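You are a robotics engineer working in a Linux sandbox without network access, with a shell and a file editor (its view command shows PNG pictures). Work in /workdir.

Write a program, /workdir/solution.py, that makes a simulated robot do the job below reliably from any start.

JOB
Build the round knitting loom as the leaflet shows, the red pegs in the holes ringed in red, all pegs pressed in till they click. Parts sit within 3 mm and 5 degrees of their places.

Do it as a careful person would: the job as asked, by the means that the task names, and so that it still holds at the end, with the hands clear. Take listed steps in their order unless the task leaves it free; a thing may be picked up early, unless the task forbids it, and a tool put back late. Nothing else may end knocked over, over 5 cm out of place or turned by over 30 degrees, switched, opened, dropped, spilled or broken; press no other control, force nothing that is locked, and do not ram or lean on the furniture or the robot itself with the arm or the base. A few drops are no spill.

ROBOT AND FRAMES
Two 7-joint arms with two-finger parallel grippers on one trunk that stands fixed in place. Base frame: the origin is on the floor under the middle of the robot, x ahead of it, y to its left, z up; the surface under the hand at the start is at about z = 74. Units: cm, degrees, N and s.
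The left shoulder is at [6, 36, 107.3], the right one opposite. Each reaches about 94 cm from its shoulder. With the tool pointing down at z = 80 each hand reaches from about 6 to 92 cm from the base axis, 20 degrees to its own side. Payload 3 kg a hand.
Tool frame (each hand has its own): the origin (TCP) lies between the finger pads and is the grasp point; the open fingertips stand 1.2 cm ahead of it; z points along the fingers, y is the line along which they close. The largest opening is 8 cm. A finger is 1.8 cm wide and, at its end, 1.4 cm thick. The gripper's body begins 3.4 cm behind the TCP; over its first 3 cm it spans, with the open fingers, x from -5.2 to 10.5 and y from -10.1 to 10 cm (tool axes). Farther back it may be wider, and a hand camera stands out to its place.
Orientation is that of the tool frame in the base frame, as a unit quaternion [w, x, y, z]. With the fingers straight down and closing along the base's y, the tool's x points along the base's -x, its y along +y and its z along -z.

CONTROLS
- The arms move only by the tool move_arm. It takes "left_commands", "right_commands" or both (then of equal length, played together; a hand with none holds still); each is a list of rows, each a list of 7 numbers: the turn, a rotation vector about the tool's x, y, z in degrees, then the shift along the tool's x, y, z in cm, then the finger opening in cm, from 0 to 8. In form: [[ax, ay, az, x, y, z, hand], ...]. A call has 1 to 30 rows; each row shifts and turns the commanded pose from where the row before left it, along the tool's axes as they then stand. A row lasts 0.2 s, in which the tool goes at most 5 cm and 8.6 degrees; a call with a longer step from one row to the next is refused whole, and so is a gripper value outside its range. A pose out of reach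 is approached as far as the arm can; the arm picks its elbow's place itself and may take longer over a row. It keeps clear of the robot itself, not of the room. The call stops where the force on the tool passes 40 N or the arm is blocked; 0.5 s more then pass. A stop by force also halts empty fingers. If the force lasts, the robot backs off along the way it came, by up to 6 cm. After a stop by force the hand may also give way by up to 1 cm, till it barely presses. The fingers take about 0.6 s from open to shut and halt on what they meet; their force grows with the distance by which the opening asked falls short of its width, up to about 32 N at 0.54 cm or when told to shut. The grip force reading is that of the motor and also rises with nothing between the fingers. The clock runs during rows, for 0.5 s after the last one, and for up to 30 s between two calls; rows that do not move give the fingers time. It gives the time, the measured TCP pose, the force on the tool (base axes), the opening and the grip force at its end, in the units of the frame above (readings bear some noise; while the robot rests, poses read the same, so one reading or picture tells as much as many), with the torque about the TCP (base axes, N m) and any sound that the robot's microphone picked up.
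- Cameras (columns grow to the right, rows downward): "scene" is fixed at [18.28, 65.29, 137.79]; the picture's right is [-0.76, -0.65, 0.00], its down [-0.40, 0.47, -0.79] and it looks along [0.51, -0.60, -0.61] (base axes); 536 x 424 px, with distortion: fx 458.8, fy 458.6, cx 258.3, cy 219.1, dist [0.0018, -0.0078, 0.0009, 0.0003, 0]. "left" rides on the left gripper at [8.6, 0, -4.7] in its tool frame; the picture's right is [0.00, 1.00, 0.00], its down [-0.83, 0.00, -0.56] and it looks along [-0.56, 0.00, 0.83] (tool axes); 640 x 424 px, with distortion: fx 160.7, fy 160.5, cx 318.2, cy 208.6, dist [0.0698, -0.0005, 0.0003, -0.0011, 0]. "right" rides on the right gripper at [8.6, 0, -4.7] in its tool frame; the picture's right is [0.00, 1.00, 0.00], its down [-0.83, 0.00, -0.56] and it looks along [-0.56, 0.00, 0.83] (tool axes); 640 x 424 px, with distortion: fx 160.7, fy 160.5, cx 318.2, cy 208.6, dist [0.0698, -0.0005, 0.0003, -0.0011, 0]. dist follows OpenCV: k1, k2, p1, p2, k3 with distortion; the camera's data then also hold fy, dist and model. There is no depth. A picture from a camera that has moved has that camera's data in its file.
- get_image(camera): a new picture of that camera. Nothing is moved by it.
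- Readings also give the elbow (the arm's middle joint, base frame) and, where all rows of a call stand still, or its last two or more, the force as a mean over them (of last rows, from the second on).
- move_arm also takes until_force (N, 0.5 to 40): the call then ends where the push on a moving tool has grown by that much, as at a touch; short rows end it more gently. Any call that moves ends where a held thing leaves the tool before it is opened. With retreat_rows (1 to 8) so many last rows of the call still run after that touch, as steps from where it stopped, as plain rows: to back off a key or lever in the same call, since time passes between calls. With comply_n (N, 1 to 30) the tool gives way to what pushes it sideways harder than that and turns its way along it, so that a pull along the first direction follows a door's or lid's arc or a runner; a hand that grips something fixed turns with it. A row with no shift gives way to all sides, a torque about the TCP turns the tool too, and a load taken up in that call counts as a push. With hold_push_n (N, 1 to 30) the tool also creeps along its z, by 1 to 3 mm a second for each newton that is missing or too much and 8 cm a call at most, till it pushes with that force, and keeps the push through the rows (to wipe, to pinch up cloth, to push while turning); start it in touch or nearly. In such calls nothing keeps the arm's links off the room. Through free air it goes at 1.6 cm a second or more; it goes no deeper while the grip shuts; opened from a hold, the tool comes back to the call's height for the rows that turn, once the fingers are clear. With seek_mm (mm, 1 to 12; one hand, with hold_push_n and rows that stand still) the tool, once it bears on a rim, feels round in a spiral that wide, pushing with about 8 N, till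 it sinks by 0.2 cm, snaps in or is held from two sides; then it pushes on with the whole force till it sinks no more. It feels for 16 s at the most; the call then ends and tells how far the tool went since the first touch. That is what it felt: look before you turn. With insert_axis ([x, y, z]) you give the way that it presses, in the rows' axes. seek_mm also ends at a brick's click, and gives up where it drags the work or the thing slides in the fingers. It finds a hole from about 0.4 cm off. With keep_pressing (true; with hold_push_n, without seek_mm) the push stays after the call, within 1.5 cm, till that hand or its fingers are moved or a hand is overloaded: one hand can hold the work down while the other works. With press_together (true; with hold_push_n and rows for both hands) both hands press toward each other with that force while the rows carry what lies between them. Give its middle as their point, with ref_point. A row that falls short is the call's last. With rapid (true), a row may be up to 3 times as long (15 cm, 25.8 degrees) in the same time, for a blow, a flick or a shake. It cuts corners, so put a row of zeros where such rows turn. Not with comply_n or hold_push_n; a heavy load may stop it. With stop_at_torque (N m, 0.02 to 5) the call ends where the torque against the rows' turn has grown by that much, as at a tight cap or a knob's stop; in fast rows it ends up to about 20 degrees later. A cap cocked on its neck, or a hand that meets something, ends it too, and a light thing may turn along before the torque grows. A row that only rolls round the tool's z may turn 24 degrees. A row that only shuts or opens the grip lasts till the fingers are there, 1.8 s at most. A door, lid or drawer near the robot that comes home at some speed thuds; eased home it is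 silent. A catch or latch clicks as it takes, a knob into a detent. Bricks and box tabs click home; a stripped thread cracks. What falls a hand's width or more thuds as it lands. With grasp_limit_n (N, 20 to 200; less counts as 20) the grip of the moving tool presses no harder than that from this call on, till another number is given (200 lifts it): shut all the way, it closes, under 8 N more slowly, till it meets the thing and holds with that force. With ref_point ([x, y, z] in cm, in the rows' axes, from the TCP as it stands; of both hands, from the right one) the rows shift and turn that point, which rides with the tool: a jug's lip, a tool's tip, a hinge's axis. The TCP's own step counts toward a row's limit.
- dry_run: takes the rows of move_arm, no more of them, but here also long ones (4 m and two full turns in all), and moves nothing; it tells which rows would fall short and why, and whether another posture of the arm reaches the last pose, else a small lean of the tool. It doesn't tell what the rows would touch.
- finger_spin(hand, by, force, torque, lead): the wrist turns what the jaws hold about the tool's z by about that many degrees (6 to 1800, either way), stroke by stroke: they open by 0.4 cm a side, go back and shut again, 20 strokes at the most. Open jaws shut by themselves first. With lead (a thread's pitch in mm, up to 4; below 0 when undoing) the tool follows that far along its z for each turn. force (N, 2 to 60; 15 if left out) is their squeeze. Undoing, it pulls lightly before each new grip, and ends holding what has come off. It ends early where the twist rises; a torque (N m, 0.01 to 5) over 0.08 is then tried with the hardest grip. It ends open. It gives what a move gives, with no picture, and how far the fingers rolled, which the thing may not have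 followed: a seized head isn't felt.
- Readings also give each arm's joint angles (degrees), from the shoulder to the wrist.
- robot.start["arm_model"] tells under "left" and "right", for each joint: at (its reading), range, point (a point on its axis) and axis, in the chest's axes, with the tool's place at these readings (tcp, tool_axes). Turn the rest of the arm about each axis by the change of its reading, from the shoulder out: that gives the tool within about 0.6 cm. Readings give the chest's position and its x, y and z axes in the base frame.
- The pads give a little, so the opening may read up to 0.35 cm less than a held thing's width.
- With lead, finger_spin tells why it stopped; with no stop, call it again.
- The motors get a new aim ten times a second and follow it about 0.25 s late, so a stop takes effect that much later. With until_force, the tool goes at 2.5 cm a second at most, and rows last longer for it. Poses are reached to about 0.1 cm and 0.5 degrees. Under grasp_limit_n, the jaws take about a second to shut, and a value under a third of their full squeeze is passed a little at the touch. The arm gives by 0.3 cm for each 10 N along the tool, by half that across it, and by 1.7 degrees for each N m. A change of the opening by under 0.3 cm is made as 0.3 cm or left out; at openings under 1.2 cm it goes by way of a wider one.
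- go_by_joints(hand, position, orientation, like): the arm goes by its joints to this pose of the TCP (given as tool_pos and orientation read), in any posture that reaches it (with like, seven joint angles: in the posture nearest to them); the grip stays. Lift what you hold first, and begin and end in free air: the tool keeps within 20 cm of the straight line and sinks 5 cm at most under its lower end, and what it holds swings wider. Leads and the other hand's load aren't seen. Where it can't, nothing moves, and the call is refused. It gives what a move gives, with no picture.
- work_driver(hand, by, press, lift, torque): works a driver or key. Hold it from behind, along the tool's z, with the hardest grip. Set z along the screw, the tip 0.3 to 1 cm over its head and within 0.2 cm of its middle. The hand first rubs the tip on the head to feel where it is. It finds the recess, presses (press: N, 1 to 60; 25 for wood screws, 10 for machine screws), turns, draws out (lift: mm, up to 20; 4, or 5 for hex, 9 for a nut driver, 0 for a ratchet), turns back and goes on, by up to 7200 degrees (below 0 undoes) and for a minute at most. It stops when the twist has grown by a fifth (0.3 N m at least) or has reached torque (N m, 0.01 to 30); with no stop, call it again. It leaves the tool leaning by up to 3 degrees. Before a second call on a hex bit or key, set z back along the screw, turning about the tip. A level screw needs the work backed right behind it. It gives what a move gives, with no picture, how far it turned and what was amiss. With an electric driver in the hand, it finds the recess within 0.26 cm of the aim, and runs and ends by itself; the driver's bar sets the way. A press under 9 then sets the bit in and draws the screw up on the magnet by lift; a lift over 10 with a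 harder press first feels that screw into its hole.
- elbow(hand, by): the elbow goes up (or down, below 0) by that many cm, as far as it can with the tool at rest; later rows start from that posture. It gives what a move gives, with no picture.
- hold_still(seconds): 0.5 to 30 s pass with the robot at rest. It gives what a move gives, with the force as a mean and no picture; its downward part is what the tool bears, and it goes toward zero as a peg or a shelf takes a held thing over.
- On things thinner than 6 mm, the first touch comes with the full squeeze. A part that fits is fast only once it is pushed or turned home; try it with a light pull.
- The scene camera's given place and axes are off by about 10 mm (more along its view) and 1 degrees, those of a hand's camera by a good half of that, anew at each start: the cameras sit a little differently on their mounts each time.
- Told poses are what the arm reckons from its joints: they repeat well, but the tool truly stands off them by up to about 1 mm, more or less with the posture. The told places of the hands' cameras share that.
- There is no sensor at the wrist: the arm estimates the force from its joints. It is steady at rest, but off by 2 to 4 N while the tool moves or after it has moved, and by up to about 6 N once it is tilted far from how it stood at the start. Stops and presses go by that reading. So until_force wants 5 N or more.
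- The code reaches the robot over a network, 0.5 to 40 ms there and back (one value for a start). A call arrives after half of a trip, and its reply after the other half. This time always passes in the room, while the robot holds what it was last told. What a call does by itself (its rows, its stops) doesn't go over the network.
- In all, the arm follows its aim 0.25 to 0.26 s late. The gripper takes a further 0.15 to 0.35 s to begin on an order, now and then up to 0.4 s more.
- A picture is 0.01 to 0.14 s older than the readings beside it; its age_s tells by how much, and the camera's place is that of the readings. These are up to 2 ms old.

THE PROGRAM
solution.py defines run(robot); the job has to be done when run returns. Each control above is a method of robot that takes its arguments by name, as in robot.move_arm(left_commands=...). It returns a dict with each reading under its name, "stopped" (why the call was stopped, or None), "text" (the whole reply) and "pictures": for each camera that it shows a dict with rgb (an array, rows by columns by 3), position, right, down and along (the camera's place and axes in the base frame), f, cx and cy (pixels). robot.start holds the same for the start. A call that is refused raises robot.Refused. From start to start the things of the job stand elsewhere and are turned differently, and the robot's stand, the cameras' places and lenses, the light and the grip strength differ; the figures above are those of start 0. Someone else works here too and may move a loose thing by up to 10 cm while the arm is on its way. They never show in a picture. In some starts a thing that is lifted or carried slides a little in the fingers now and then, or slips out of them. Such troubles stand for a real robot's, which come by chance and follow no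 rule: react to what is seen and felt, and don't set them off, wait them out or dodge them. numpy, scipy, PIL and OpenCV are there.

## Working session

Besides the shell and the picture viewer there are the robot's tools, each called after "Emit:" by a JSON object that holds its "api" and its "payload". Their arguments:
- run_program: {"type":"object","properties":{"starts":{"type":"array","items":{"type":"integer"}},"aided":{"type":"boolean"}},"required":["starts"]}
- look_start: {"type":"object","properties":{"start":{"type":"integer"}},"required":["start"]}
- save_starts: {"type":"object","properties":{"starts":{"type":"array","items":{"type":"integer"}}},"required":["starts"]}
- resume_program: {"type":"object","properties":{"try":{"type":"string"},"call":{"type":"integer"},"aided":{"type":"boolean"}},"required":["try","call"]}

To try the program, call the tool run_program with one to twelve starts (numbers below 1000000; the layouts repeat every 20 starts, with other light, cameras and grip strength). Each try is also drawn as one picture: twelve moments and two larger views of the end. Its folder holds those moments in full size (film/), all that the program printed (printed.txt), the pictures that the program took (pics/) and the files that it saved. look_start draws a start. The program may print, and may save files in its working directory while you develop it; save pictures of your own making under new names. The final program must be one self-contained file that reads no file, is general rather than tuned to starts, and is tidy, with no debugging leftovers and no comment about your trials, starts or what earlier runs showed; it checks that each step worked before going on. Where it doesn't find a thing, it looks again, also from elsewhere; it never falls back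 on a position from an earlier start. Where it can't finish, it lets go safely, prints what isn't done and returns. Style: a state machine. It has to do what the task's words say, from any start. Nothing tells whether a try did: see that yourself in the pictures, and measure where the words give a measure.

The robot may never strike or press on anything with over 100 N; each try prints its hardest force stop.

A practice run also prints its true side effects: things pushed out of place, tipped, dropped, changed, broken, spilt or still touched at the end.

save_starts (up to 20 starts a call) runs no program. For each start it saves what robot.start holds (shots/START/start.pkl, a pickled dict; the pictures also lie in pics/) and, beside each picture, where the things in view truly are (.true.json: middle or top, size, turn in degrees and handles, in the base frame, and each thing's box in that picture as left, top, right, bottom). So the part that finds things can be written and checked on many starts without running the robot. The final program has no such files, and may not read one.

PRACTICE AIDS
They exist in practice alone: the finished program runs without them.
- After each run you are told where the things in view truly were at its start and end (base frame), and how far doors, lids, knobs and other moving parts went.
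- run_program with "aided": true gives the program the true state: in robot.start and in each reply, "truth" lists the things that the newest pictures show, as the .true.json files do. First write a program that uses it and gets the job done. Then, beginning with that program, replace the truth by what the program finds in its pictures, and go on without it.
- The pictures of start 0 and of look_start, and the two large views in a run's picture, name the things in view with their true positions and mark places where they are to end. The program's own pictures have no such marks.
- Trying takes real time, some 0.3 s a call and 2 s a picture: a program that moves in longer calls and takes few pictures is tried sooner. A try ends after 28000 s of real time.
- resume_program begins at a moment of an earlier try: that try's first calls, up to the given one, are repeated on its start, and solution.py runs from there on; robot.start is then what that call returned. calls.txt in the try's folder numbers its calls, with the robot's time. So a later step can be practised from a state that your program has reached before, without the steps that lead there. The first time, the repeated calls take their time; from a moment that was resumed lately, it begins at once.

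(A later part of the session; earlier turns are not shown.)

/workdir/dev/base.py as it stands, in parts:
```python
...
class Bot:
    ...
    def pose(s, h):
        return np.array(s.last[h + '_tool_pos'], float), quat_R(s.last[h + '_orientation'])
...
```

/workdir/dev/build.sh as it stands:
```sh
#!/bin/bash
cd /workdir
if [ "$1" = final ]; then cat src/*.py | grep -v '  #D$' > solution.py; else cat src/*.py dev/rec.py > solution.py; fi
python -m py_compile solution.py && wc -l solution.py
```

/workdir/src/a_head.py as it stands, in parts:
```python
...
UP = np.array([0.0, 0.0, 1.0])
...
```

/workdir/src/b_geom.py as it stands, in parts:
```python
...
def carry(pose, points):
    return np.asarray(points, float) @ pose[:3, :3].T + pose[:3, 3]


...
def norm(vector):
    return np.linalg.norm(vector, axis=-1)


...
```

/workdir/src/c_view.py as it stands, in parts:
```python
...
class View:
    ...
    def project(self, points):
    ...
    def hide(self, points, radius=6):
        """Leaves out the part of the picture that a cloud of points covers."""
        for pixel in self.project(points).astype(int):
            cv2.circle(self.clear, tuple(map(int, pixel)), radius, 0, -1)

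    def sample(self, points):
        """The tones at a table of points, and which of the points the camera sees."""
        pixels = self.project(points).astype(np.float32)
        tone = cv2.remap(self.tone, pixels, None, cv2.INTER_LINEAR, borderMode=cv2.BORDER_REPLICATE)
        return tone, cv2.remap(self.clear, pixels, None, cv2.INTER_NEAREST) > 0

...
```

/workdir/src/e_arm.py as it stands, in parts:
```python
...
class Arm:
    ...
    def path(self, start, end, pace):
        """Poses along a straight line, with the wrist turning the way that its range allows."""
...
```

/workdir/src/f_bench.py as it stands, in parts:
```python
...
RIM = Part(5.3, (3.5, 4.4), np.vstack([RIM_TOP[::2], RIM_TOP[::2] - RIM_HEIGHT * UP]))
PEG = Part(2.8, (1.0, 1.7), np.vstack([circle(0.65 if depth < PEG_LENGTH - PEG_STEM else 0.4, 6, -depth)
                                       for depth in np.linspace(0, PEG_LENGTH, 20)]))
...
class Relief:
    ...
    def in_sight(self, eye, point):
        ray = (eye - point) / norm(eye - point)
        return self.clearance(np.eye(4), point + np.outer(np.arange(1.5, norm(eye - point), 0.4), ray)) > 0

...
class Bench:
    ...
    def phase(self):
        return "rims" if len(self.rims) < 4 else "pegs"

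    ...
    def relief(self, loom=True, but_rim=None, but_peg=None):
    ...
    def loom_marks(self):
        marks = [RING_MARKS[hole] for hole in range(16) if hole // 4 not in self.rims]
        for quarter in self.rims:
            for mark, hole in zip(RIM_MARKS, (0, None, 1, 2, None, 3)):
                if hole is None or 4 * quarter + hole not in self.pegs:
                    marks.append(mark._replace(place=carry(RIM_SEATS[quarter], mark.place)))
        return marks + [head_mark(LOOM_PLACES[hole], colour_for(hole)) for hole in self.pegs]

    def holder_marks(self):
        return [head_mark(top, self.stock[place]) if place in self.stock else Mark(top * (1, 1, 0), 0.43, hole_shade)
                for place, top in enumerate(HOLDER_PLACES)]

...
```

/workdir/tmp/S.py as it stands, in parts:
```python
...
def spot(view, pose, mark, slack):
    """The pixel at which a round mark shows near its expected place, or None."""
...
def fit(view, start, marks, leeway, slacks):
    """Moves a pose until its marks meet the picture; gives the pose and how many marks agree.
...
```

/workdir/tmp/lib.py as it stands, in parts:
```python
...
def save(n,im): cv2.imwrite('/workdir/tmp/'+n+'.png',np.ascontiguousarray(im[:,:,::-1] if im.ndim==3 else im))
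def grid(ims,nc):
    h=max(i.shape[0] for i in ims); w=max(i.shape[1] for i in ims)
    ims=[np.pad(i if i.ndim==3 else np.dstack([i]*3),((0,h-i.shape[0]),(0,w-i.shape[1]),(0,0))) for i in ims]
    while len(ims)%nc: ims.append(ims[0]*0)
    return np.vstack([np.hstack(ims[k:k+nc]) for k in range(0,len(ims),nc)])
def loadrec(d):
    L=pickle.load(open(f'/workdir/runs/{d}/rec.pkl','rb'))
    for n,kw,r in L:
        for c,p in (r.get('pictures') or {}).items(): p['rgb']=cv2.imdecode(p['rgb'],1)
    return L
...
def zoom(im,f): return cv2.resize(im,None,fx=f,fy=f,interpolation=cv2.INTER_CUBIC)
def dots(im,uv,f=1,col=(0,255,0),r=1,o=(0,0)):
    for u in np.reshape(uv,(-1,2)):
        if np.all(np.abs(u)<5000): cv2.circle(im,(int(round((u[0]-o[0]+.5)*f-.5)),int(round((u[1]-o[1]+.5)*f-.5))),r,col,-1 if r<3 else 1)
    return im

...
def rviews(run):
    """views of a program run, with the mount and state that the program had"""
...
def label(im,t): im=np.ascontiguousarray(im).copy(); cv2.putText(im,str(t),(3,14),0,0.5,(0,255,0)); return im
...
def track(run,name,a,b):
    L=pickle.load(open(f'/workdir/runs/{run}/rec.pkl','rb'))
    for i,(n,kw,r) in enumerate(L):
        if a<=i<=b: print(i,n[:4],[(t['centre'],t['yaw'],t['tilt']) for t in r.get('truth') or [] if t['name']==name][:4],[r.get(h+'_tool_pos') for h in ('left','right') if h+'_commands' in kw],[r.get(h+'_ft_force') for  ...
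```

```bash
cd /workdir; dev/build.sh; cat tmp/tr.sh; cat tmp/lib.py; ls runs | tail -30
```

```text
1729 solution.py
#!/bin/bash
# usage: tr.sh run from to [pattern to drop]
awk -v a=${2:-0} -v b=${3:-9999} '$1>=a && $1<=b' /workdir/runs/$1/trace.txt | grep -vE "${4:-CHOOSE| rim [0-9]+ }" | sed 's/  */ /g; s/(left hand): //; s/(right hand): //; s/the force on the tool changed by as much as was as/force/' | cut -c1-150
import sys, pickle, glob, json, numpy as np, cv2, importlib.util, os
np.set_printoptions(precision=2,suppress=True,linewidth=200)
src=''.join(open(f).read() for f in sorted(glob.glob('/workdir/src/*.py')))
open('/workdir/tmp/S.py','w').write(src)
sys.path.insert(0,'/workdir/tmp')
import S
from S import *
def save(n,im): cv2.imwrite('/workdir/tmp/'+n+'.png',np.ascontiguousarray(im[:,:,::-1] if im.ndim==3 else im))
def grid(ims,nc):
    h=max(i.shape[0] for i in ims); w=max(i.shape[1] for i in ims)
    ims=[np.pad(i if i.ndim==3 else np.dstack([i]*3),((0,h-i.shape[0]),(0,w-i.shape[1]),(0,0))) for i in ims]
    while len(ims)%nc: ims.append(ims[0]*0)
    return np.vstack([np.hstack(ims[k:k+nc]) for k in range(0,len(ims),nc)])
def loadrec(d):
    L=pickle.load(open(f'/workdir/runs/{d}/rec.pkl','rb'))
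    for n,kw,r in L:
        for c,p in (r.get('pictures') or {}).items(): p['rgb']=cv2.imdecode(p['rgb'],1)
    return L
def views(d):
    L=loadrec(d); out=[]; last=L[0][2]; tt={h:table_tone(View(last['pictures'][h],last[h+'_tool_pos'],8.0,np.zeros(6))) for h in ('left','right')}
    for i,(n,kw,r) in enumerate(L):
        if n=='get_image':
            h=kw['camera']
            if h=='scene': continue
            v=mkview(r['pictures'][h],last[h+'_tool_pos'],last[h+'_finger_gap'],np.zeros(6),tt[h]); v.side=h; v.truth=r.get('truth'); v.call=i; v.pic=r['pictures'][h]
            out.append(v)
        elif 't' in r: last=r
    return out
def startview(s,h):
    d=pickle.load(open(f'/workdir/shots/{s}/start.pkl','rb'))
    v=mkview(d['pictures'][h],d[h+'_tool_pos'],8.0,np.zeros(6),table_tone(View(d['pictures'][h],d[h+'_tool_pos'],8.0,np.zeros(6)))); v.side=h; v.pic=d['pictures'][h]
    th={}
    for c in ('scene','left','right'):
        for t in json.load(open(f'/workdir/shots/{s}/pics/000_{c}.true.json'))['things']: th[(t['name'],tuple(t['centre']))]=t
    v.truth=list(th.values())
    return v
def named(v,n): return [t for t in v.truth if t['name']==n]
def true_rim(t):
    a=t['yaw']+90; return level(*(np.array(t['centre'])-polar(7.54,a,-0.8)),a)
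def zoom(im,f): return cv2.resize(im,None,fx=f,fy=f,interpolation=cv2.INTER_CUBIC)
def dots(im,uv,f=1,col=(0,255,0),r=1,o=(0,0)):
    for u in np.reshape(uv,(-1,2)):
        if np.all(np.abs(u)<5000): cv2.circle(im,(int(round((u[0]-o[0]+.5)*f-.5)),int(round((u[1]-o[1]+.5)*f-.5))),r,col,-1 if r<3 else 1)
    return im

def mkview(p,pos,gap,mount,tt):
    v=View(p,pos,gap,mount,tt); v.rgb=np.ascontiguousarray(p['rgb'][...,:3]); v.args=(p,pos,gap); v.tt=tt; return v
def withmount(v,m):
    w=mkview(*v.args,m,v.tt)
    for k in ('side','truth','call','pic'): setattr(w,k,getattr(v,k,None))
    return w
def rect(v,pose,half,cell):
    return cv2.remap(v.rgb,v.project(carry(pose,square_grid(half,cell))).astype(np.float32),None,cv2.INTER_LINEAR)
def g8(a): return np.uint8(np.clip(a,0,1)*255)
def calviews(run):
    f=f'/workdir/runs/{run}/mounts.pkl'
    V=views(run)
    if not os.path.exists(f):
        M={}
        for h,idx in (('left',(2,3,4)),('right',(7,8,9))):
            c=find_ring(V[idx[0]],np.array([65,5,0.]),25); yaw=0; P=[]
            for i in idx: P.append(sight_ring(V[i],c,yaw)); yaw=bearing(P[0][:,0])
            M[h]=calibrate([V[i] for i in idx],P)
        pickle.dump(M,open(f,'wb'))
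    M=pickle.load(open(f,'rb'))
    return [withmount(v,M[v.side][0]) for v in V],M
def ruled(im,c,half,cell,step=5):
    im=im.copy()
    for k in range(-200,200,step):
        p=int(round((k-c[0]+half)/cell)); q=int(round((k-c[1]+half)/cell))
        cv2.line(im,(p,0),(p,6),(0,255,0)); cv2.line(im,(0,q),(6,q),(0,255,0))
        if k%10==0: cv2.putText(im,str(k),(p-8,18),0,0.35,(0,255,0)); cv2.putText(im,str(k),(8,q+4),0,0.35,(0,255,0))
    return im
def rviews(run):
    """views of a program run, with the mount and state that the program had"""
    L=loadrec(run); out={}; last=L[0][2]
    for i,(n,kw,r) in enumerate(L):
        if n=='get_image' and 'state' in r:
            h=kw['camera']; st=r['state']
            v=mkview(r['pictures'][h],last[h+'_tool_pos'],last[h+'_finger_gap'],st['mount'],st['tone']); v.side=h; v.truth=r.get('truth') or []; v.call=i; v.st=st; v.gap=last[h+'_finger_gap']
            v.bench=Bench(); vars(v.bench).update(st['bench']); out[i]=v
        elif 't' in r: last=r
    return out
def label(im,t): im=np.ascontiguousarray(im).copy(); cv2.putText(im,str(t),(3,14),0,0.5,(0,255,0)); return im
def events(run):
    """jumps of things in the truth between calls"""
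    L=loadrec(run); prev=None
    for i,(n,kw,r) in enumerate(L):
        T=r.get('truth')
        if not T: continue
        cur=[(t['name'],np.array(t['centre']),t['yaw'],t['tilt']) for t in T]
        if prev is not None:
            hands=[np.array(last[h+'_tool_pos']) for h in ('left','right')]+[np.array(r[h+'_tool_pos']) for h in ('left','right') if 't' in r]
            for nme,c,y,tl in cur:
                d=min([(norm(c-q[1]),k) for k,q in enumerate(prev) if q[0]==nme] or [(99,0)])
                if d[0]>0.8 and min(norm(c-h) for h in hands)>4.5: print(run,i,nme,c,y,tl,'nearest before',prev[d[1]][1:])
        prev=cur
        if 't' in r: last=r
def nudges(run,limit=4):
    L=pickle.load(open(f'/workdir/runs/{run}/rec.pkl','rb')); known=[]; n0=0; last=L[0][2]
    for i,(n,kw,r) in enumerate(L):
        prev=last
        if 't' in r: last=r
        T=r.get('truth')
        if not T: continue
        cur=[(t['name'],np.array(t['centre']),t['yaw'],t['tilt']) for t in T]
        hands=[np.array(q[h+'_tool_pos']) for h in ('left','right') for q in (prev,last) if q[h+'_grasp_force']>5]
        for nme,c,y,tl in cur:
            same=[(norm(c-q[1]),k) for k,q in enumerate(known) if q[0]==nme]
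            if i and same and min(same)[0]>0.8 and all(norm(c-h)>19 for h in hands) and n0<limit and (nme!='loom peg' or tl>5 or c[2]<78.0 and i>3):
                n0+=1; print(run,i,nme,c,y,tl,'was',known[min(same)[1]][1:])
        known=cur+[q for q in known if all(norm(q[1]-c[1])>0.5 for c in cur) and all(norm(q[1]-h)>7 for h in hands)]
def track(run,name,a,b):
    L=pickle.load(open(f'/workdir/runs/{run}/rec.pkl','rb'))
    for i,(n,kw,r) in enumerate(L):
        if a<=i<=b: print(i,n[:4],[(t['centre'],t['yaw'],t['tilt']) for t in r.get('truth') or [] if t['name']==name][:4],[r.get(h+'_tool_pos') for h in ('left','right') if h+'_commands' in kw],[r.get(h+'_ft_force') for h in ('left','right') if h+'_commands' in kw])
002_start0
003_start0
004_start0
005_start0
006_start0
007_start0
008_start21
008_start23
009_start40
010_start40
010_start41
011_start43
011_start44
011_start47
011_start49
011_start57
011_start58
012_start62
012_start65
012_start66
012_start68
012_start70
012_start71
012_start72
012_start73
012_start74
012_start75
012_start76
012_start77
```

Emit:
{"api": "run_program", "payload": {"starts": [65,66,72,79], "aided": true}}

```text
start 65: the program ran to its end; ended at 539 s after 341 calls; force stops 0; side effects: none; picture: runs/013_start65/film.png
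truly, at the start (base frame, cm): loom base ring middle [61.0, 10.6, 75.4], turned -49.0 degrees; quarter rim middle [52.5, 47.2, 76.0], turned -114.0 degrees; quarter rim middle [62.0, 38.9, 76.0], turned -91.0 degrees; quarter rim middle [69.0, 38.8, 76.0], turned -91.0 degrees; quarter rim middle [82.1, 42.4, 75.7], turned -13.0 degrees; loom peg middle [59.1, -10.6, 77.9], turned -92.0 degrees; loom peg middle [63.9, -10.8, 77.9], turned -92.0 degrees; loom peg middle [68.7, -11.0, 77.9], turned -92.0 degrees; loom peg middle [73.5, -11.2, 77.9], turned -92.0 degrees; loom peg middle [73.3, -16.0, 77.9], turned -92.0 degrees; loom peg middle [58.9, -15.4, 77.9], turned -92.0 degrees; loom peg middle [63.7, -15.6, 77.9], turned -92.0 degrees; loom peg middle [68.5, -15.8, 77.9], turned -92.0 degrees; loom peg middle [68.3, -20.6, 77.9], turned -92.0 degrees; loom peg middle [73.1, -20.8, 77.9], turned -92.0 degrees; loom peg middle [58.7, -20.2, 77.9], turned -92.0 degrees
truly, at the end (base frame, cm): loom base ring middle [59.5, 9.0, 75.4], turned -49.0 degrees; quarter rim middle [64.5, 3.3, 76.5], turned -139.0 degrees; quarter rim middle [65.2, 14.0, 76.5], turned -49.0 degrees; quarter rim middle [54.6, 14.7, 76.5], turned 41.0 degrees; quarter rim middle [53.8, 4.1, 76.5], turned 131.0 degrees; loom peg middle [51.1, 8.0, 78.2], turned -73.0 degrees; loom peg middle [63.8, 1.7, 78.2], turned -133.0 degrees; loom peg middle [67.7, 6.8, 78.1], turned 147.0 degrees; loom peg middle [61.8, 17.2, 78.1], turned -92.0 degrees; loom peg middle [68.0, 10.1, 78.2], turned -73.0 degrees; loom peg middle [51.3, 11.3, 78.2], turned -39.0 degrees; loom peg middle [54.3, 2.3, 78.1], turned -55.0 degrees; loom peg middle [66.3, 3.8, 78.1], turned -51.0 degrees; loom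 peg middle [60.6, 0.6, 78.1], turned -73.0 degrees; loom peg middle [64.7, 15.8, 78.1], turned -43.0 degrees; loom peg middle [52.8, 14.2, 78.1], turned -42.0 degrees
 341 Done: the loom is built.

start 66: the program ran to its end; ended at 507 s after 326 calls; force stops 0; side effects: none; picture: runs/013_start66/film.png
truly, at the start (base frame, cm): loom base ring middle [62.2, -6.0, 75.4], turned -117.0 degrees; quarter rim middle [59.4, 22.8, 76.0], turned -80.0 degrees; quarter rim middle [66.3, 24.0, 76.0], turned -80.0 degrees; quarter rim middle [73.2, 25.3, 76.0], turned -80.0 degrees; quarter rim middle [80.1, 26.5, 76.0], turned -80.0 degrees; loom peg middle [65.5, -26.8, 77.9], turned -88.0 degrees; loom peg middle [70.3, -26.7, 77.9], turned -88.0 degrees; loom peg middle [75.1, -26.5, 77.9], turned -88.0 degrees; loom peg middle [79.9, -26.4, 77.9], turned -88.0 degrees; loom peg middle [80.0, -31.2, 77.9], turned -88.0 degrees; loom peg middle [65.7, -31.6, 77.9], turned -88.0 degrees; loom peg middle [70.5, -31.5, 77.9], turned -88.0 degrees; loom peg middle [75.2, -31.3, 77.9], turned -88.0 degrees; loom peg middle [75.4, -36.1, 77.9], turned -88.0 degrees; loom peg middle [80.2, -36.0, 77.9], turned -88.0 degrees; loom peg middle [65.8, -36.4, 77.9], turned -88.0 degrees
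truly, at the end (base frame, cm): loom base ring middle [62.3, -6.0, 75.4], turned -117.0 degrees; quarter rim middle [69.0, -9.4, 76.5], turned -117.0 degrees; quarter rim middle [65.6, 0.8, 76.5], turned -27.0 degrees; quarter rim middle [55.5, -2.6, 76.5], turned 63.0 degrees; quarter rim middle [58.9, -12.7, 76.5], turned 153.0 degrees; loom peg middle [69.7, -1.8, 78.2], turned -72.0 degrees; loom peg middle [53.8, -7.0, 78.2], turned -129.0 degrees; loom peg middle [63.3, -14.4, 78.2], turned 119.0 degrees; loom peg middle [70.7, -5.0, 78.1], turned -19.0 degrees; loom peg middle [66.4, -13.4, 78.2], turned -68.0 degrees; loom peg middle [64.5, 2.2, 78.1], turned -39.0 degrees; loom peg middle [54.1, -3.7, 78.2], turned -29.0 degrees; loom peg middle [57.0, -12.7, 78.2], turned -109.0 degrees; loom peg middle [54.9, -10.2, 78.2], turned -59.0 degrees; loom peg middle [68.9, -11.2, 78.2], turned -68.0 degrees; loom peg middle [67.5, 0.7, 78.2], turned -48.0 degrees
 326 Done: the loom is built.

start 72: the program ran to its end; ended at 537 s after 335 calls; force stops 0; side effects: none; picture: runs/013_start72/film.png
truly, at the start (base frame, cm): loom base ring middle [60.3, 2.4, 75.4], turned 1.0 degrees; quarter rim middle [54.5, 35.7, 76.0], turned -96.0 degrees; quarter rim middle [62.1, 41.3, 76.0], turned 85.0 degrees; quarter rim middle [68.4, 34.3, 76.0], turned -96.0 degrees; quarter rim middle [82.3, 40.0, 75.7], turned 174.0 degrees; loom peg middle [60.0, -17.0, 77.9], turned -87.0 degrees; loom peg middle [64.8, -16.8, 77.9], turned -87.0 degrees; loom peg middle [69.6, -16.5, 77.9], turned -87.0 degrees; loom peg middle [74.3, -16.3, 77.9], turned -87.0 degrees; loom peg middle [74.6, -21.1, 77.9], turned -87.0 degrees; loom peg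 middle [60.2, -21.8, 77.9], turned -87.0 degrees; loom peg middle [65.0, -21.6, 77.9], turned -87.0 degrees; loom peg middle [69.8, -21.3, 77.9], turned -87.0 degrees; loom peg middle [70.0, -26.1, 77.9], turned -87.0 degrees; loom peg middle [74.8, -25.9, 77.9], turned -87.0 degrees; loom peg middle [60.5, -26.6, 77.9], turned -87.0 degrees
truly, at the end (base frame, cm): loom base ring middle [61.0, 4.1, 75.4], turned 1.0 degrees; quarter rim middle [68.6, 4.3, 76.5], turned -89.0 degrees; quarter rim middle [61.2, -3.4, 76.5], turned -178.0 degrees; quarter rim middle [60.9, 11.7, 76.5], turned 1.0 degrees; quarter rim middle [53.5, 3.9, 76.5], turned 92.0 degrees; loom peg middle [68.2, -0.4, 78.1], turned -77.0 degrees; loom peg middle [56.1, 11.1, 78.1], turned -27.0 degrees; loom peg middle [54.1, -0.8, 78.1], turned 53.0 degrees; loom peg middle [66.0, -2.8, 78.2], turned -86.0 degrees; loom peg middle [56.5, -3.0, 78.1], turned -67.0 degrees; loom peg middle [68.0, 9.0, 78.1], turned -36.0 degrees; loom peg middle [59.2, 12.4, 78.2], turned -17.0 degrees; loom peg middle [52.8, 2.3, 78.1], turned -27.0 degrees; loom peg middle [53.9, 8.7, 78.2], turned -58.0 degrees; loom peg middle [62.9, -4.2, 78.2], turned -166.0 degrees; loom peg middle [69.3, 6.0, 78.2], turned -67.0 degrees
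 335 Done: the loom is built.

start 79: the program ran to its end; ended at 518 s after 326 calls; force stops 0; side effects: none; picture: runs/013_start79/film.png
truly, at the start (base frame, cm): loom base ring middle [66.5, 2.0, 75.4], turned -175.0 degrees; quarter rim middle [56.8, 28.5, 76.0], turned -90.0 degrees; quarter rim middle [63.8, 28.5, 76.0], turned -90.0 degrees; quarter rim middle [70.8, 28.5, 76.0], turned -90.0 degrees; quarter rim middle [83.7, 29.4, 75.7], turned -25.0 degrees; loom peg middle [60.3, -20.3, 77.9], turned -90.0 degrees; loom peg middle [65.1, -20.3, 77.9], turned -90.0 degrees; loom peg middle [69.9, -20.3, 77.9], turned -90.0 degrees; loom peg middle [74.7, -20.3, 77.9], turned -90.0 degrees; loom peg middle [74.7, -25.1, 77.9], turned -90.0 degrees; loom peg middle [60.3, -25.1, 77.9], turned -90.0 degrees; loom peg middle [65.1, -25.1, 77.9], turned -90.0 degrees; loom peg middle [69.9, -25.1, 77.9], turned -90.0 degrees; loom peg middle [69.9, -29.9, 77.9], turned -90.0 degrees; loom peg middle [74.7, -29.9, 77.9], turned -90.0 degrees; loom peg middle [60.3, -29.9, 77.9], turned -90.0 degrees
truly, at the end (base frame, cm): loom base ring middle [65.4, 1.0, 75.4], turned -175.0 degrees; quarter rim middle [72.9, 1.7, 76.5], turned -85.0 degrees; quarter rim middle [66.0, -6.5, 76.5], turned -175.0 degrees; quarter rim middle [64.7, 8.6, 76.5], turned 5.0 degrees; quarter rim middle [57.8, 0.4, 76.5], turned 95.0 degrees; loom peg middle [72.8, -3.1, 78.2], turned -81.0 degrees; loom peg middle [60.1, 7.7, 78.2], turned -31.0 degrees; loom peg middle [58.7, -4.2, 78.2], turned -41.0 degrees; loom peg middle [70.7, -5.6, 78.1], turned 140.0 degrees; loom peg middle [61.3, -6.4, 78.2], turned -71.0 degrees; loom peg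 middle [72.0, 6.3, 78.1], turned -40.0 degrees; loom peg middle [63.0, 9.2, 78.2], turned -40.0 degrees; loom peg middle [57.2, -1.3, 78.2], turned -100.0 degrees; loom peg middle [57.9, 5.2, 78.1], turned -60.0 degrees; loom peg middle [67.7, -7.1, 78.2], turned -130.0 degrees; loom peg middle [73.6, 3.4, 78.2], turned -70.0 degrees
 326 Done: the loom is built.
```

```bash
cd /workdir; tmp/tr.sh 013_start65 0 135; for r in 65 66 72 79; do echo == $r; grep -E '^ *[0-9]+ [A-Z_]+$' runs/013_start$r/trace.txt | awk '{print $2}' | grep -v CHOOSE | uniq -c | awk '{printf "%s%s ", $2, ($1>1?"x"$1:"")}' | sed 's/\(PICK_PEG SEAT_PEG \)\+/PEGS /g; s/\(PICK_RIM SEAT_RIM \)\+/RIMS /g'; echo; done
```

```text
 0 SURVEY
 3 slab 0.83
 3 slab 0.74
 3 holder 1.08
 3 ring 0.91 60.75 10.5
 3 leaflet 0.97
 3 edge 0.5 0.5 0.09
 3 survey 43.75 [(array([83.6, 2.2]), -7), (array([66. , 38.4]), 0), (array([ 66.6, -18.3]), -2)]
 3 CALIBRATE
 5 ring 0.81 61.25 10.75
 5 sight [ 0.93 61.65 10.35 -3.75 75.7 ] 16
 7 ring 0.83 61.75 10.75
 7 sight [ 0.92 61.65 11.05 -5.02 75.7 ] 16
 9 ring 0.81 61.0 10.5
 9 sight [ 0.93 61. 9.8 -5.02 75.7 ] 16
 9 calib [ 0.04 -0.91 -0.27 -0.68 -0.11 0.38] [0.21 0.37 0.59]
 9 grain [-0.2 -0.2 -0.19 -0.16 -0.11 0.13 0.37 0.07]
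 9 slab 0.83
 9 slab 0.75
 9 holder 1.11
 9 ring 0.9 60.25 10.5
 9 leaflet 0.97
 9 edge 0.48 0.48 0.1
 9 survey 43.5 [(array([82.8, 1.8]), -7), (array([66. , 38.8]), 0), (array([ 65.9, -18.2]), -3)]
 9 SLIDE_LOOM
 9 site rims [58. 10.6 75.7] trouble [0. 0. 2. 0.] True
 9 CALIBRATE
 12 ring 0.78 60.76818255727988 10.835487854529273
 12 sight [ 0.93 60.84 10.84 131.02 75.2 ] 16
 14 ring 0.69 60.76818255727988 10.335487854529273
 14 sight [ 0.93 60.65 10.67 129.82 75.2 ] 16
 16 ring 0.79 61.01818255727988 11.085487854529273
 16 sight [ 0.94 61.28 10.93 129.82 75.2 ] 16
 16 calib [-0.52 0.14 -0.57 0.09 0.56 -0.41] [0.21 0.33 0.62]
 16 grain [ 0.5 0.09 -0.22 -0.23 -0.21 -0.18 -0.12 0.18]
 16 FIND_RIMS
 21 PICK_RIM
 21 plan rim 0.1
 23 rim at 6 [53.35 46.64 76.79] [0.01 0.01 1. ] -24 grip 0.0 [-0. 0. -0.1] [ 0. -0. 0.]
 26 gripped 3.88 [ 0.3 0.8 -0.9] [-0.02 0.03 0.05]
 28 SEAT_RIM
 30 follow 10 / 11 [61.07 10.62 75.71] 130.3
 32 follow 5 / 6 [61.07 10.7 75.65] 130.3
 33 rim height -0.02 [1.3 3.7 4.2] [0.02 0.13]
 37 follow 17 / 17 [61.01 10.59 75.73] 130.4
 37 rim seated 6 [-0. 0.01 0.02] 0.04
 37 PICK_RIM
 37 plan rim 0.2
 39 rim at 6 [62.93 38.83 76.81] [-0.01 -0.01 1. ] -1 grip 0.0 [-0. 0. -0.1] [ 0. -0. 0.]
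 42 gripped 3.88 [0.5 1. 1.1] [-0. -0.03 0.04]
 44 SEAT_RIM
 46 follow 11 / 13 [60.9 10.62 75.69] 130.4
 48 follow 5 / 6 [60.92 10.62 75.71] 130.4
 49 rim height 0.04 [-1.7 3.1 5.6] [ 0.03 -0.04]
 53 follow 20 / 20 [60.95 10.64 75.75] 130.5
 53 rim seated 6 [ 0. -0.04 0. ] 0.05
 53 PICK_RIM
 53 plan rim 1.7
 55 rim at 6 [69.95 38.76 76.83] [-0.01 -0.01 1. ] -1 grip 1.2000000000000002 [-0. 0. 0.3] [ 0. -0. 0.]
 58 gripped 3.85 [0.6 1.3 0.7] [-0.05 0.03 0.01]
 60 SEAT_RIM
 62 follow 14 / 14 [60.93 10.55 75.66] 130.4
 64 follow 4 / 5 [60.86 10.63 75.7 ] 131.2
 65 rim height 0.03 [-3.1 0.9 7.2] [-0. -0.01]
 69 follow 22 / 22 [60.98 10.44 75.65] 130.4
 69 rim seated 6 [ 0. 0.02 -0.04] 0.07
 69 PICK_RIM
 69 plan rim 1.8
 71 rim at 6 [82.41 43.27 76.47] [ 0.12 -0.04 0.99] 76 grip 1.2000000000000002 [-0. 0. 0.3] [ 0. -0. 0.]
 74 gripped 3.88 [0.5 0.6 1.1] [-0.07 0.08 0.04]
 76 SEAT_RIM
 77 stopped left row 5 the held thing left the tool; the commanded p [78.03 37.31 80.91] [ 0.1 1.3 -0.2] 1.4
 77 travel missed [54.2 4.6 86.6] [78. 37.3 80.9]
 78 LOST
 80 FIND_RIMS
 84 PICK_RIM
 84 plan rim 0.5
 86 rim at 6 [79.95 40.57 76.84] [ 0.01 -0.01 1. ] 57 grip 0.0 [-0. 0. -0.1] [ 0. -0. 0.]
 89 gripped 3.88 [-1.6 0.8 0.5] [-0.01 0.02 0.02]
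 91 SEAT_RIM
 93 follow 15 / 17 [61.01 10.55 75.69] 130.4
 95 follow 4 / 4 [60.94 10.52 75.71] 130.8
 96 rim height 0.04 [-1.6 -0.9 9.2] [0.01 0.03]
 100 follow 24 / 24 [61.07 10.54 75.66] 130.6
 100 rim seated 6 [ 0. 0.02 -0.03] 0.06
 100 SLIDE_LOOM
 100 site pegs [59.6 9. 75.7] trouble [2. 0. 2. 0.] True
 102 follow 23 / 24 [61.07 10.56 75.69] 130.6
 105 gripped 4.93 [ 0. -0.8 0.9] [ 0.05 0.07 -0.01]
 109 follow 23 / 24 [59.56 9. 75.68] 130.6
 109 SLIDE_LOOM
 109 site pegs [59.6 9. 75.7] trouble [0. 0. 0. 0.] True
 109 FIND_PEGS
 112 slab 0.72
 112 holder 0.88
 112 pegs wwwrrwwwwrwwwwrw
 112 PICK_PEG
 112 plan peg red 4 0 20
 114 follow 9 / 12 [ 65.85 -18.13 77.16] -2.0
 117 gripped 1.23 [-0.6 0.7 -0.8] [0.05 0.02 0. ]
 118 SEAT_PEG
 120 held peg 0.7 head [0.01 0.04 0.03] tip [0.02 0.04 0.03]
 120 follow 19 / 19 [59.56 9.08 75.64] 131.6
 122 entered 1.1 [ 0.4 -0.6 2.8]
 123 pressed 0 0.03 [-4.4 -4.4 13. ] 1
 126 PICK_PEG
 126 plan peg red 3 0 30
 128 follow 12 / 14 [ 66. -18. 77.13] -1.8
 131 gripped 1.23 [ 1.7 -0.4 -0.3] [-0.01 0.01 0.03]
 132 SEAT_PEG
 134 held peg 0.68 head [0. 0.06 0.03] tip [0.01 0.02 0.03]
 134 follow 18 / 18 [59.51 9.14 75.7 ] 131.5
== 65
SURVEY CALIBRATE SLIDE_LOOM CALIBRATE FIND_RIMS RIMS FIND_RIMS RIMS SLIDE_LOOMx2 FIND_PEGS PEGS INSPECT FINISH 
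== 66
SURVEY CALIBRATE SLIDE_LOOM CALIBRATE FIND_RIMS RIMS PICK_RIM FIND_RIMS RIMS SLIDE_LOOM FIND_PEGS PEGS INSPECT FINISH 
== 72
SURVEY CALIBRATE SLIDE_LOOMx2 CALIBRATE FIND_RIMS RIMS SLIDE_LOOM FIND_PEGS PEGS PICK_PEG FIND_PEGS PEGS FIND_LOOM SEAT_PEG PEGS INSPECT FINISH 
== 79
SURVEY CALIBRATE SLIDE_LOOM CALIBRATE FIND_RIMS RIMS SLIDE_LOOMx2 FIND_PEGS PEGS INSPECT FINISH 
```

View /workdir/runs/013_start72/film.png

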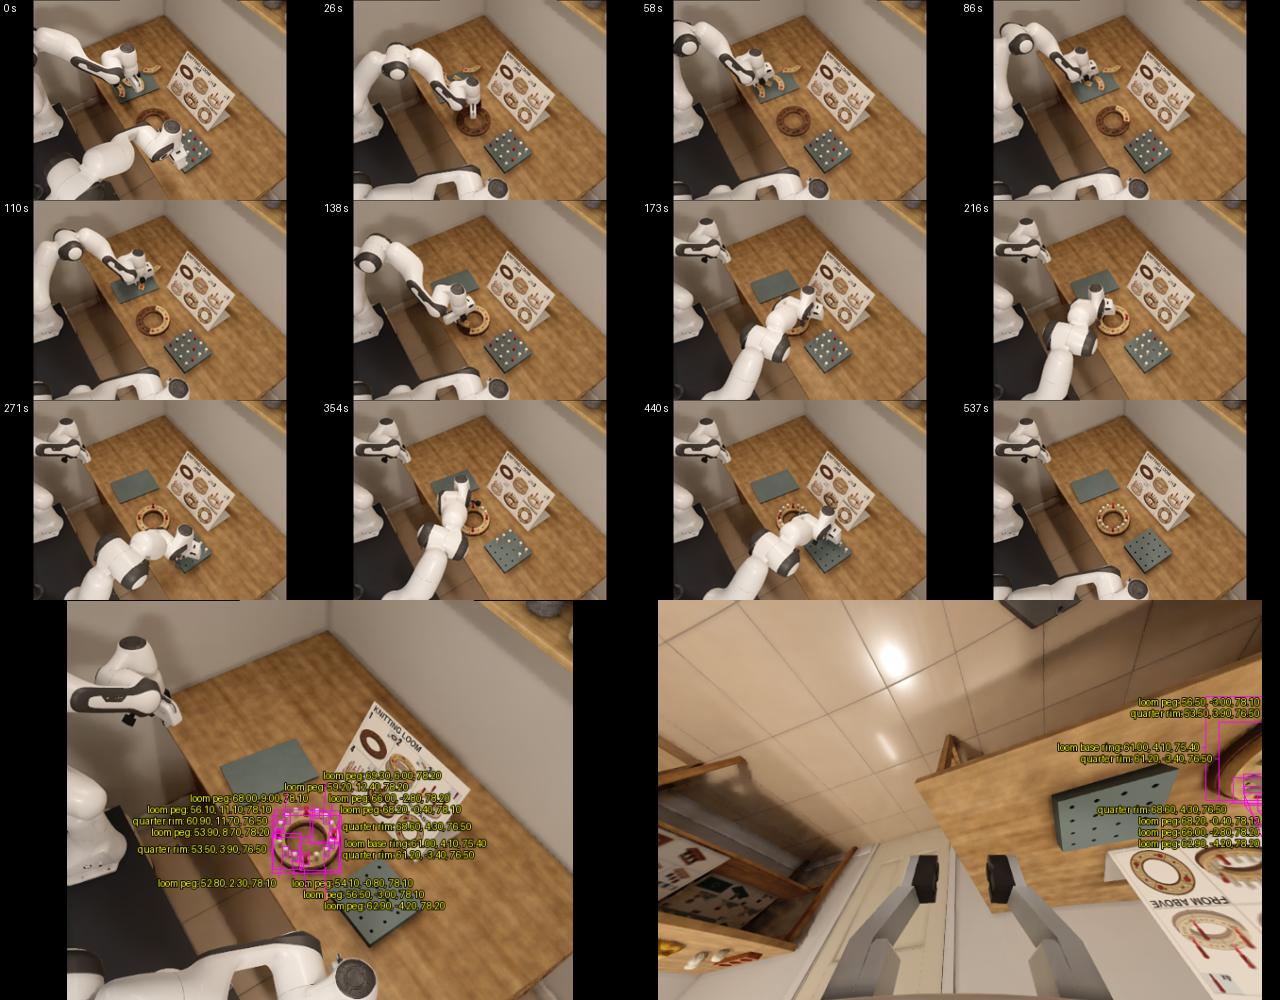

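```bash
cd /workdir; python - <<'E'
import sys; sys.path.insert(0,'tmp')
from lib import *
track('013_start65','quarter rim',74,79)
L=loadrec('013_start65')
print(L[77][2]['text'][:600])
print(np.round(L[77][1]['left_commands'],1)[:8])
E
grep -n -B8 -A12 'FIND_RIMS' runs/013_start66/trace.txt | sed -n '22,70p' | cut -c1-140; grep -B10 -A6 'FIND_PEGS' runs/013_start72/trace.txt | tail -19| cut -c1-140;  grep -B14 -A9 'FIND_LOOM' runs/013_start72/trace.txt| cut -c1-140
```

```text
74 move [([65.9, 4.9, 76.5], -139.0, 0), ([66.7, 15.5, 76.5], -49.0, 0), ([56.0, 16.3, 76.5], 41.0, 0), ([82.1, 42.5, 75.7], -14.0, 8)] [[82.37, 43.3, 76.81]] [[0.5, 0.6, 1.1]]
75 get_ [([65.9, 4.9, 76.5], -139.0, 0), ([66.7, 15.5, 76.5], -49.0, 0), ([56.0, 16.3, 76.5], 41.0, 0), ([82.1, 42.5, 75.7], -14.0, 8)] [] []
76 move [([65.9, 4.9, 76.5], -139.0, 0), ([66.7, 15.5, 76.5], -49.0, 0), ([56.0, 16.3, 76.5], 41.0, 0), ([82.3, 42.4, 78.4], -17.0, 8)] [[82.34, 43.33, 79.89]] [[0.7, 1.2, -0.9]]
77 move [([65.9, 4.9, 76.5], -139.0, 0), ([66.7, 15.5, 76.5], -49.0, 0), ([56.0, 16.3, 76.5], 41.0, 0), ([79.5, 39.8, 76.0], -33.0, 0)] [[78.03, 37.31, 80.91]] [[0.1, 1.3, -0.2]]
78 move [([65.9, 4.9, 76.5], -139.0, 0), ([66.7, 15.5, 76.5], -49.0, 0), ([56.0, 16.3, 76.5], 41.0, 0), ([79.5, 39.8, 76.0], -33.0, 0)] [[78.06, 37.3, 82.92]] [[-0.1, 2.0, -1.4]]
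79 move [([65.9, 4.9, 76.5], -139.0, 0), ([66.7, 15.5, 76.5], -49.0, 0), ([56.0, 16.3, 76.5], 41.0, 0), ([79.5, 39.8, 76.0], -33.0, 0)] [[78.06, 37.3, 82.92]] [[-0.3, 2.0, -1.5]]
t: 121.1
left_tool_pos: [78.03, 37.31, 80.91]
left_orientation: [-0.055, 0.398, 0.916, -0.004]
left_ft_force: [0.1, 1.3, -0.2]
left_torque: [-0.13, 0.0, -0.01]
left_finger_gap: 1.4
left_grasp_force: 0.1
left_joint angles: [-19.0, 56.7, 26.2, 74.4, -27.7, 61.2, -34.1]
left_elbow: [36.0, 42.49, 118.5]
right_tool_pos: [38.0, -51.15, 101.83]
right_orientation: [0.002, 0.17, 0.985, 0.002]
right_ft_force: [-0.1, 0.4, 0.3]
right_torque: [-0.18, -0.01, -0.1]
right_finger_gap: 8.01
right_grasp_force: 0.0
right_joint angles: [-4.0, -33.3, -21.8, 157.1, -14.0, 54.9, 5.3]
right_elbow: [-5.09, -38.3, 137.9
[[ 0.  -0.3  7.7  0.7 -1.6 -0.2  0. ]
 [-0.  -0.3  7.7  0.5 -1.7 -0.2  0. ]
 [-0.1 -0.3  7.7  0.2 -1.7 -0.2  0. ]
 [-0.1 -0.3  7.7 -0.  -1.7 -0.2  0. ]
 [-0.1 -0.3  7.7 -0.2 -1.7 -0.2  0. ]
 [-0.2 -0.2  7.7 -0.5 -1.7 -0.2  0. ]
 [-0.2 -0.2  7.7 -0.7 -1.6 -0.2  0. ]
 [-0.2 -0.2  7.7 -0.9 -1.5 -0.2  0. ]]
--
58-  33    rim height 0.05 [-4.1  3.2  9. ] [0.03 0.01]
59-  37    follow 17 / 17 [62.23 -6.14 75.7 ] 63.0
60-  37    rim seated 6 [0.01 0.01 0.02] 0.04
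61-  37 CHOOSE
62-  37 PICK_RIM
63-  37    plan rim 0.2
64-  39    rim at 6 [67.27 24.11 76.81] [-0.01 -0.01  1.  ] 10 grip 0.0 [-0.   0.  -0.1] [ 0. -0.  0.]
65-  41    stopped left row 5 (left hand): the force on the tool changed by as much as w [67.25 24.14 78.04] [-1.   0.6  1.9] 5.3
66:  42 FIND_RIMS
67-  44    rim 398 [61.8 18.3] 0.94 6
68-  44    rim 413 [73.9 20.5] 0.91 6
69-  44    rim 408 [80.9 21.7] 0.37 3
70-  46    rim 400 [73.6 20.5] 0.95 6
71-  46    rim 410 [80.6 21.7] 0.93 6
72-  46 CHOOSE
73-  46 PICK_RIM
74-  46    plan rim 0.2
75-  48    rim at 6 [62.21 23.06 76.77] [-0.  0.  1.] 12 grip 0.0 [-0.   0.  -0.1] [ 0. -0.  0.]
76-  51    gripped 3.9 [0.2 0.1 0.3] [ 0.02 -0.01  0.01]
77-  52    held rim 6 [-0.01, 0.11, 0.07, 0.01, -0.31, 0.7]
78-  53 SEAT_RIM
  97    plan peg red 3 0 30
--
 229    gripped 1.25 [-0.6  0.7 -0.9] [ 0.03  0.   -0.07]
 230 SEAT_PEG
 232    held peg 0.51 head [-0.    0.    0.01] tip [-0.02 -0.01  0.01]
 232    follow 13 / 16 [61.2   4.2  75.69] 2.4
 234    entered 1.07 [-0.7 -1.2  2.1]
 235    pressed 7 0.01 [-6.3 -5.9 14.6] 1
 238 CHOOSE
 238 PICK_PEG
 238    plan peg white 8 0 140
 240    follow 6 / 13 [ 67.52 -23.94  77.15] 3.2
 240 FIND_PEGS
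 242    slab 0.75
 242    holder 1.0
 242    pegs --------w-wwww-w
 242 CHOOSE
 242 PICK_PEG
 242    plan peg white 8 0 0
 289    gripped 1.25 [-0.1 -0.1 -0.2] [-0.05  0.   -0.05]
 290 SEAT_PEG
 292    held peg 0.51 head [-0.   -0.01  0.02] tip [-0.04 -0.01  0.02]
 292    follow 10 / 12 [61.02  4.05 75.82] 1.9
 294    entered 1.05 [-0.4  0.   1.5]
 295    pressed 13 0.02 [-4.3 -1.6 13. ] 1
 298 CHOOSE
 298 PICK_PEG
 298    plan peg white 13 0 90
 300    follow 14 / 15 [ 67.51 -23.95  77.04] 3.5
 303    gripped 1.25 [-1.2  0.3 -1.1] [-0.02  0.03 -0.04]
 304 SEAT_PEG
 306    held peg 0.47 head [-0.01  0.01  0.03] tip [-0.03 -0.02  0.03]
 306    follow 9 / 19 [61.05  4.01 75.87] 1.7
 306 FIND_LOOM
 308    find loom 0.95 61.02422736066033 4.194465741595921 1.8510642203619327
 308    follow 20 / 23 [61.07  4.12 75.75] 1.9
 308 CHOOSE
 308 SEAT_PEG
 310    held peg 0.47 head [-0.   -0.02 -0.  ] tip [-0.01 -0.02 -0.  ]
 310    follow 11 / 19 [60.98  4.05 75.86] 2.1
 312    entered 1.11 [-1.2 -0.7  1.9]
 313    pressed 14 0.02 [-6.1 -3.8 14.3] 1
 316 CHOOSE
```

```bash
cd /workdir; cat > tmp/showfollow.py <<'E'
import sys; sys.path.insert(0,'/workdir/tmp')
from lib import *
def show(v,pose,marks,f=3,half=(130,110)):
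    b=v.bench; relief=b.relief()
    places=carry(pose,[m.place for m in marks])
    steep=norm((v.eye-places)[:,:2])<2.2*(v.eye-places)[:,2]
    seen=v.sample(places[None])[1][0]
    ms=[m for m,p,g in zip(marks,places,steep&seen) if g and relief.in_sight(v.eye,p)]
    fitted,ag=fit(v,pose,ms,(0.3,0.3,0.05,0,0,2.0),(0.6,0.3))
    c=v.project(pose[:3,3]+2*UP).astype(int); o=(max(c[0]-half[0],0),max(c[1]-half[1],0))
    im=zoom(v.rgb[o[1]:o[1]+2*half[1],o[0]:o[0]+2*half[0]],f)
    for m in ms:
        u=v.project(carry(fitted,m.place)); p=spot(v,fitted,m,0.3)
        dots(im,u,f,(0,255,0) if p is not None and norm(p-u)<1.2 else (255,0,255) if p is not None else (0,0,255),2,o)
        if p is not None: dots(im,p,f,(0,0,0),1,o)
    return label(im,f'{v.call} {ag}/{len(ms)}')
def held(v):
    if v.st['load']: v.hide(carry(v.tool@v.st['in_hand'],(PEG if v.side=='right' else RIM).body))
    return v
if __name__=='__main__':
    V=rviews('013_start72')
    save('o',grid([show(V[240],V[240].bench.holder,V[240].bench.holder_marks()),show(held(V[306]),V[306].bench.loom,V[306].bench.loom_marks())],2))
E
python tmp/showfollow.py >/dev/null
```

```text
(no output)
```

View /workdir/tmp/o.png

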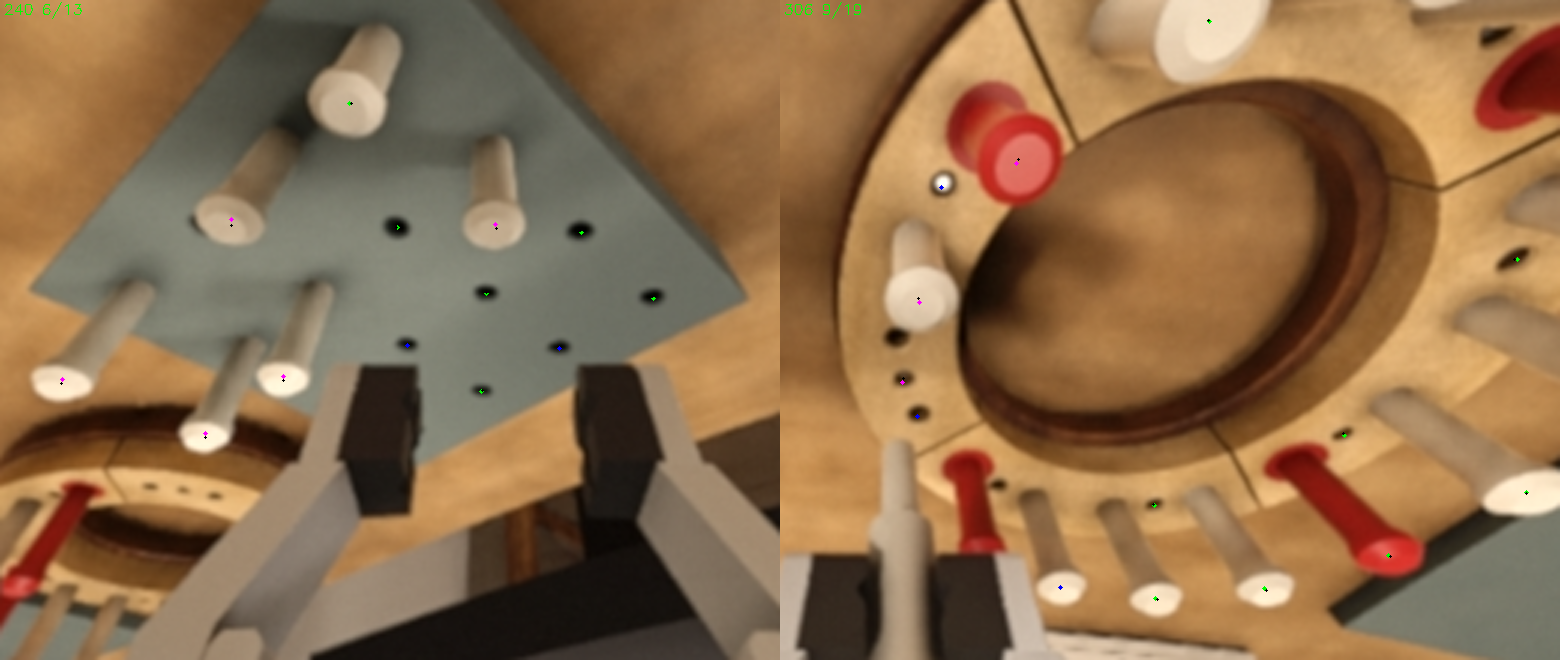

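```bash
cd /workdir; cat > tmp/headbias.py <<'E'
import sys; sys.path.insert(0,'/workdir/tmp')
from showfollow import *
import builtins; S.print=lambda *a,**k:None
res=collections.defaultdict(list)
for run in ['013_start65','013_start66','013_start72','013_start79']:
    V=rviews(run)
    for i,v in V.items():
        b=v.bench
        if v.side!='right' or b.phase()!='pegs' or None in b.stock.values(): continue
        held(v)
        pose,marks=(b.loom,b.loom_marks()) if v.st['load'] else (b.holder,b.holder_marks())
        relief=b.relief(); places=carry(pose,[m.place for m in marks])
        steep=norm((v.eye-places)[:,:2])<2.2*(v.eye-places)[:,2]; seen=v.sample(places[None])[1][0]
        ms=[m for m,p,g in zip(marks,places,steep&seen) if g and relief.in_sight(v.eye,p)]
        holes=[m for m in ms if m.shade is hole_shade]; heads=[m for m in ms if m.shade is not hole_shade]
        f,ag=fit(v,pose,holes,(0.3,0.3,0.05,0,0,2.0),(0.6,0.3))
        if ag<6: continue
        for m in heads:
            p=spot(v,f,m,0.4)
            if p is None: res[run,m.shade.__name__,'miss'].append(1); continue
            res[run,m.shade.__name__,v.st['load']].append([norm(v.project(carry(f,m.place+dz*UP))-p) for dz in (-0.1,0,0.1,0.2,0.3)])
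for k,a in sorted(res.items(),key=str): print(k,len(a),np.median(a,0),np.percentile(a,90,axis=0))
E
python tmp/headbias.py
```

```text
('013_start65', 'red_shade', 'miss') 2 1.0 1.0
('013_start65', 'red_shade', True) 36 [0.99 0.53 1.04 2.02 2.84] [2.87 1.59 2.08 3.57 5.79]
('013_start65', 'white_shade', 'miss') 13 1.0 1.0
('013_start65', 'white_shade', False) 41 [1.89 1.12 0.56 0.94 1.63] [3.19 1.85 0.84 1.62 2.86]
('013_start65', 'white_shade', True) 31 [1.67 1.02 0.66 1.58 2.38] [3.62 1.73 1.16 2.1  4.21]
('013_start66', 'red_shade', 'miss') 5 1.0 1.0
('013_start66', 'red_shade', True) 27 [1.12 0.87 1.03 1.97 2.9 ] [2.4  1.86 2.04 3.04 4.35]
('013_start66', 'white_shade', 'miss') 8 1.0 1.0
('013_start66', 'white_shade', False) 38 [1.63 1.14 0.82 1.25 2.01] [2.63 1.74 1.82 2.43 3.4 ]
('013_start66', 'white_shade', True) 28 [1.55 1.08 0.84 1.67 2.76] [4.28 2.19 1.4  3.07 4.45]
('013_start72', 'red_shade', 'miss') 2 1.0 1.0
('013_start72', 'red_shade', True) 35 [1.09 0.9  1.   1.7  2.55] [3.04 2.06 2.   3.31 4.38]
('013_start72', 'white_shade', 'miss') 9 1.0 1.0
('013_start72', 'white_shade', False) 31 [2.24 1.34 0.69 1.06 1.73] [4.27 3.01 1.81 1.49 2.42]
('013_start72', 'white_shade', True) 33 [1.11 0.99 0.83 1.28 2.16] [3.48 2.3  1.62 2.04 2.99]
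('013_start79', 'red_shade', 'miss') 2 1.0 1.0
('013_start79', 'red_shade', True) 33 [1.59 0.82 0.85 1.62 2.63] [3.98 1.98 1.69 3.04 5.01]
('013_start79', 'white_shade', 'miss') 7 1.0 1.0
('013_start79', 'white_shade', False) 35 [2.11 1.26 0.59 1.03 1.84] [2.72 1.73 1.29 1.99 2.8 ]
('013_start79', 'white_shade', True) 30 [2.42 1.56 0.9  1.22 2.28] [3.95 2.31 1.66 2.15 3.76]
```

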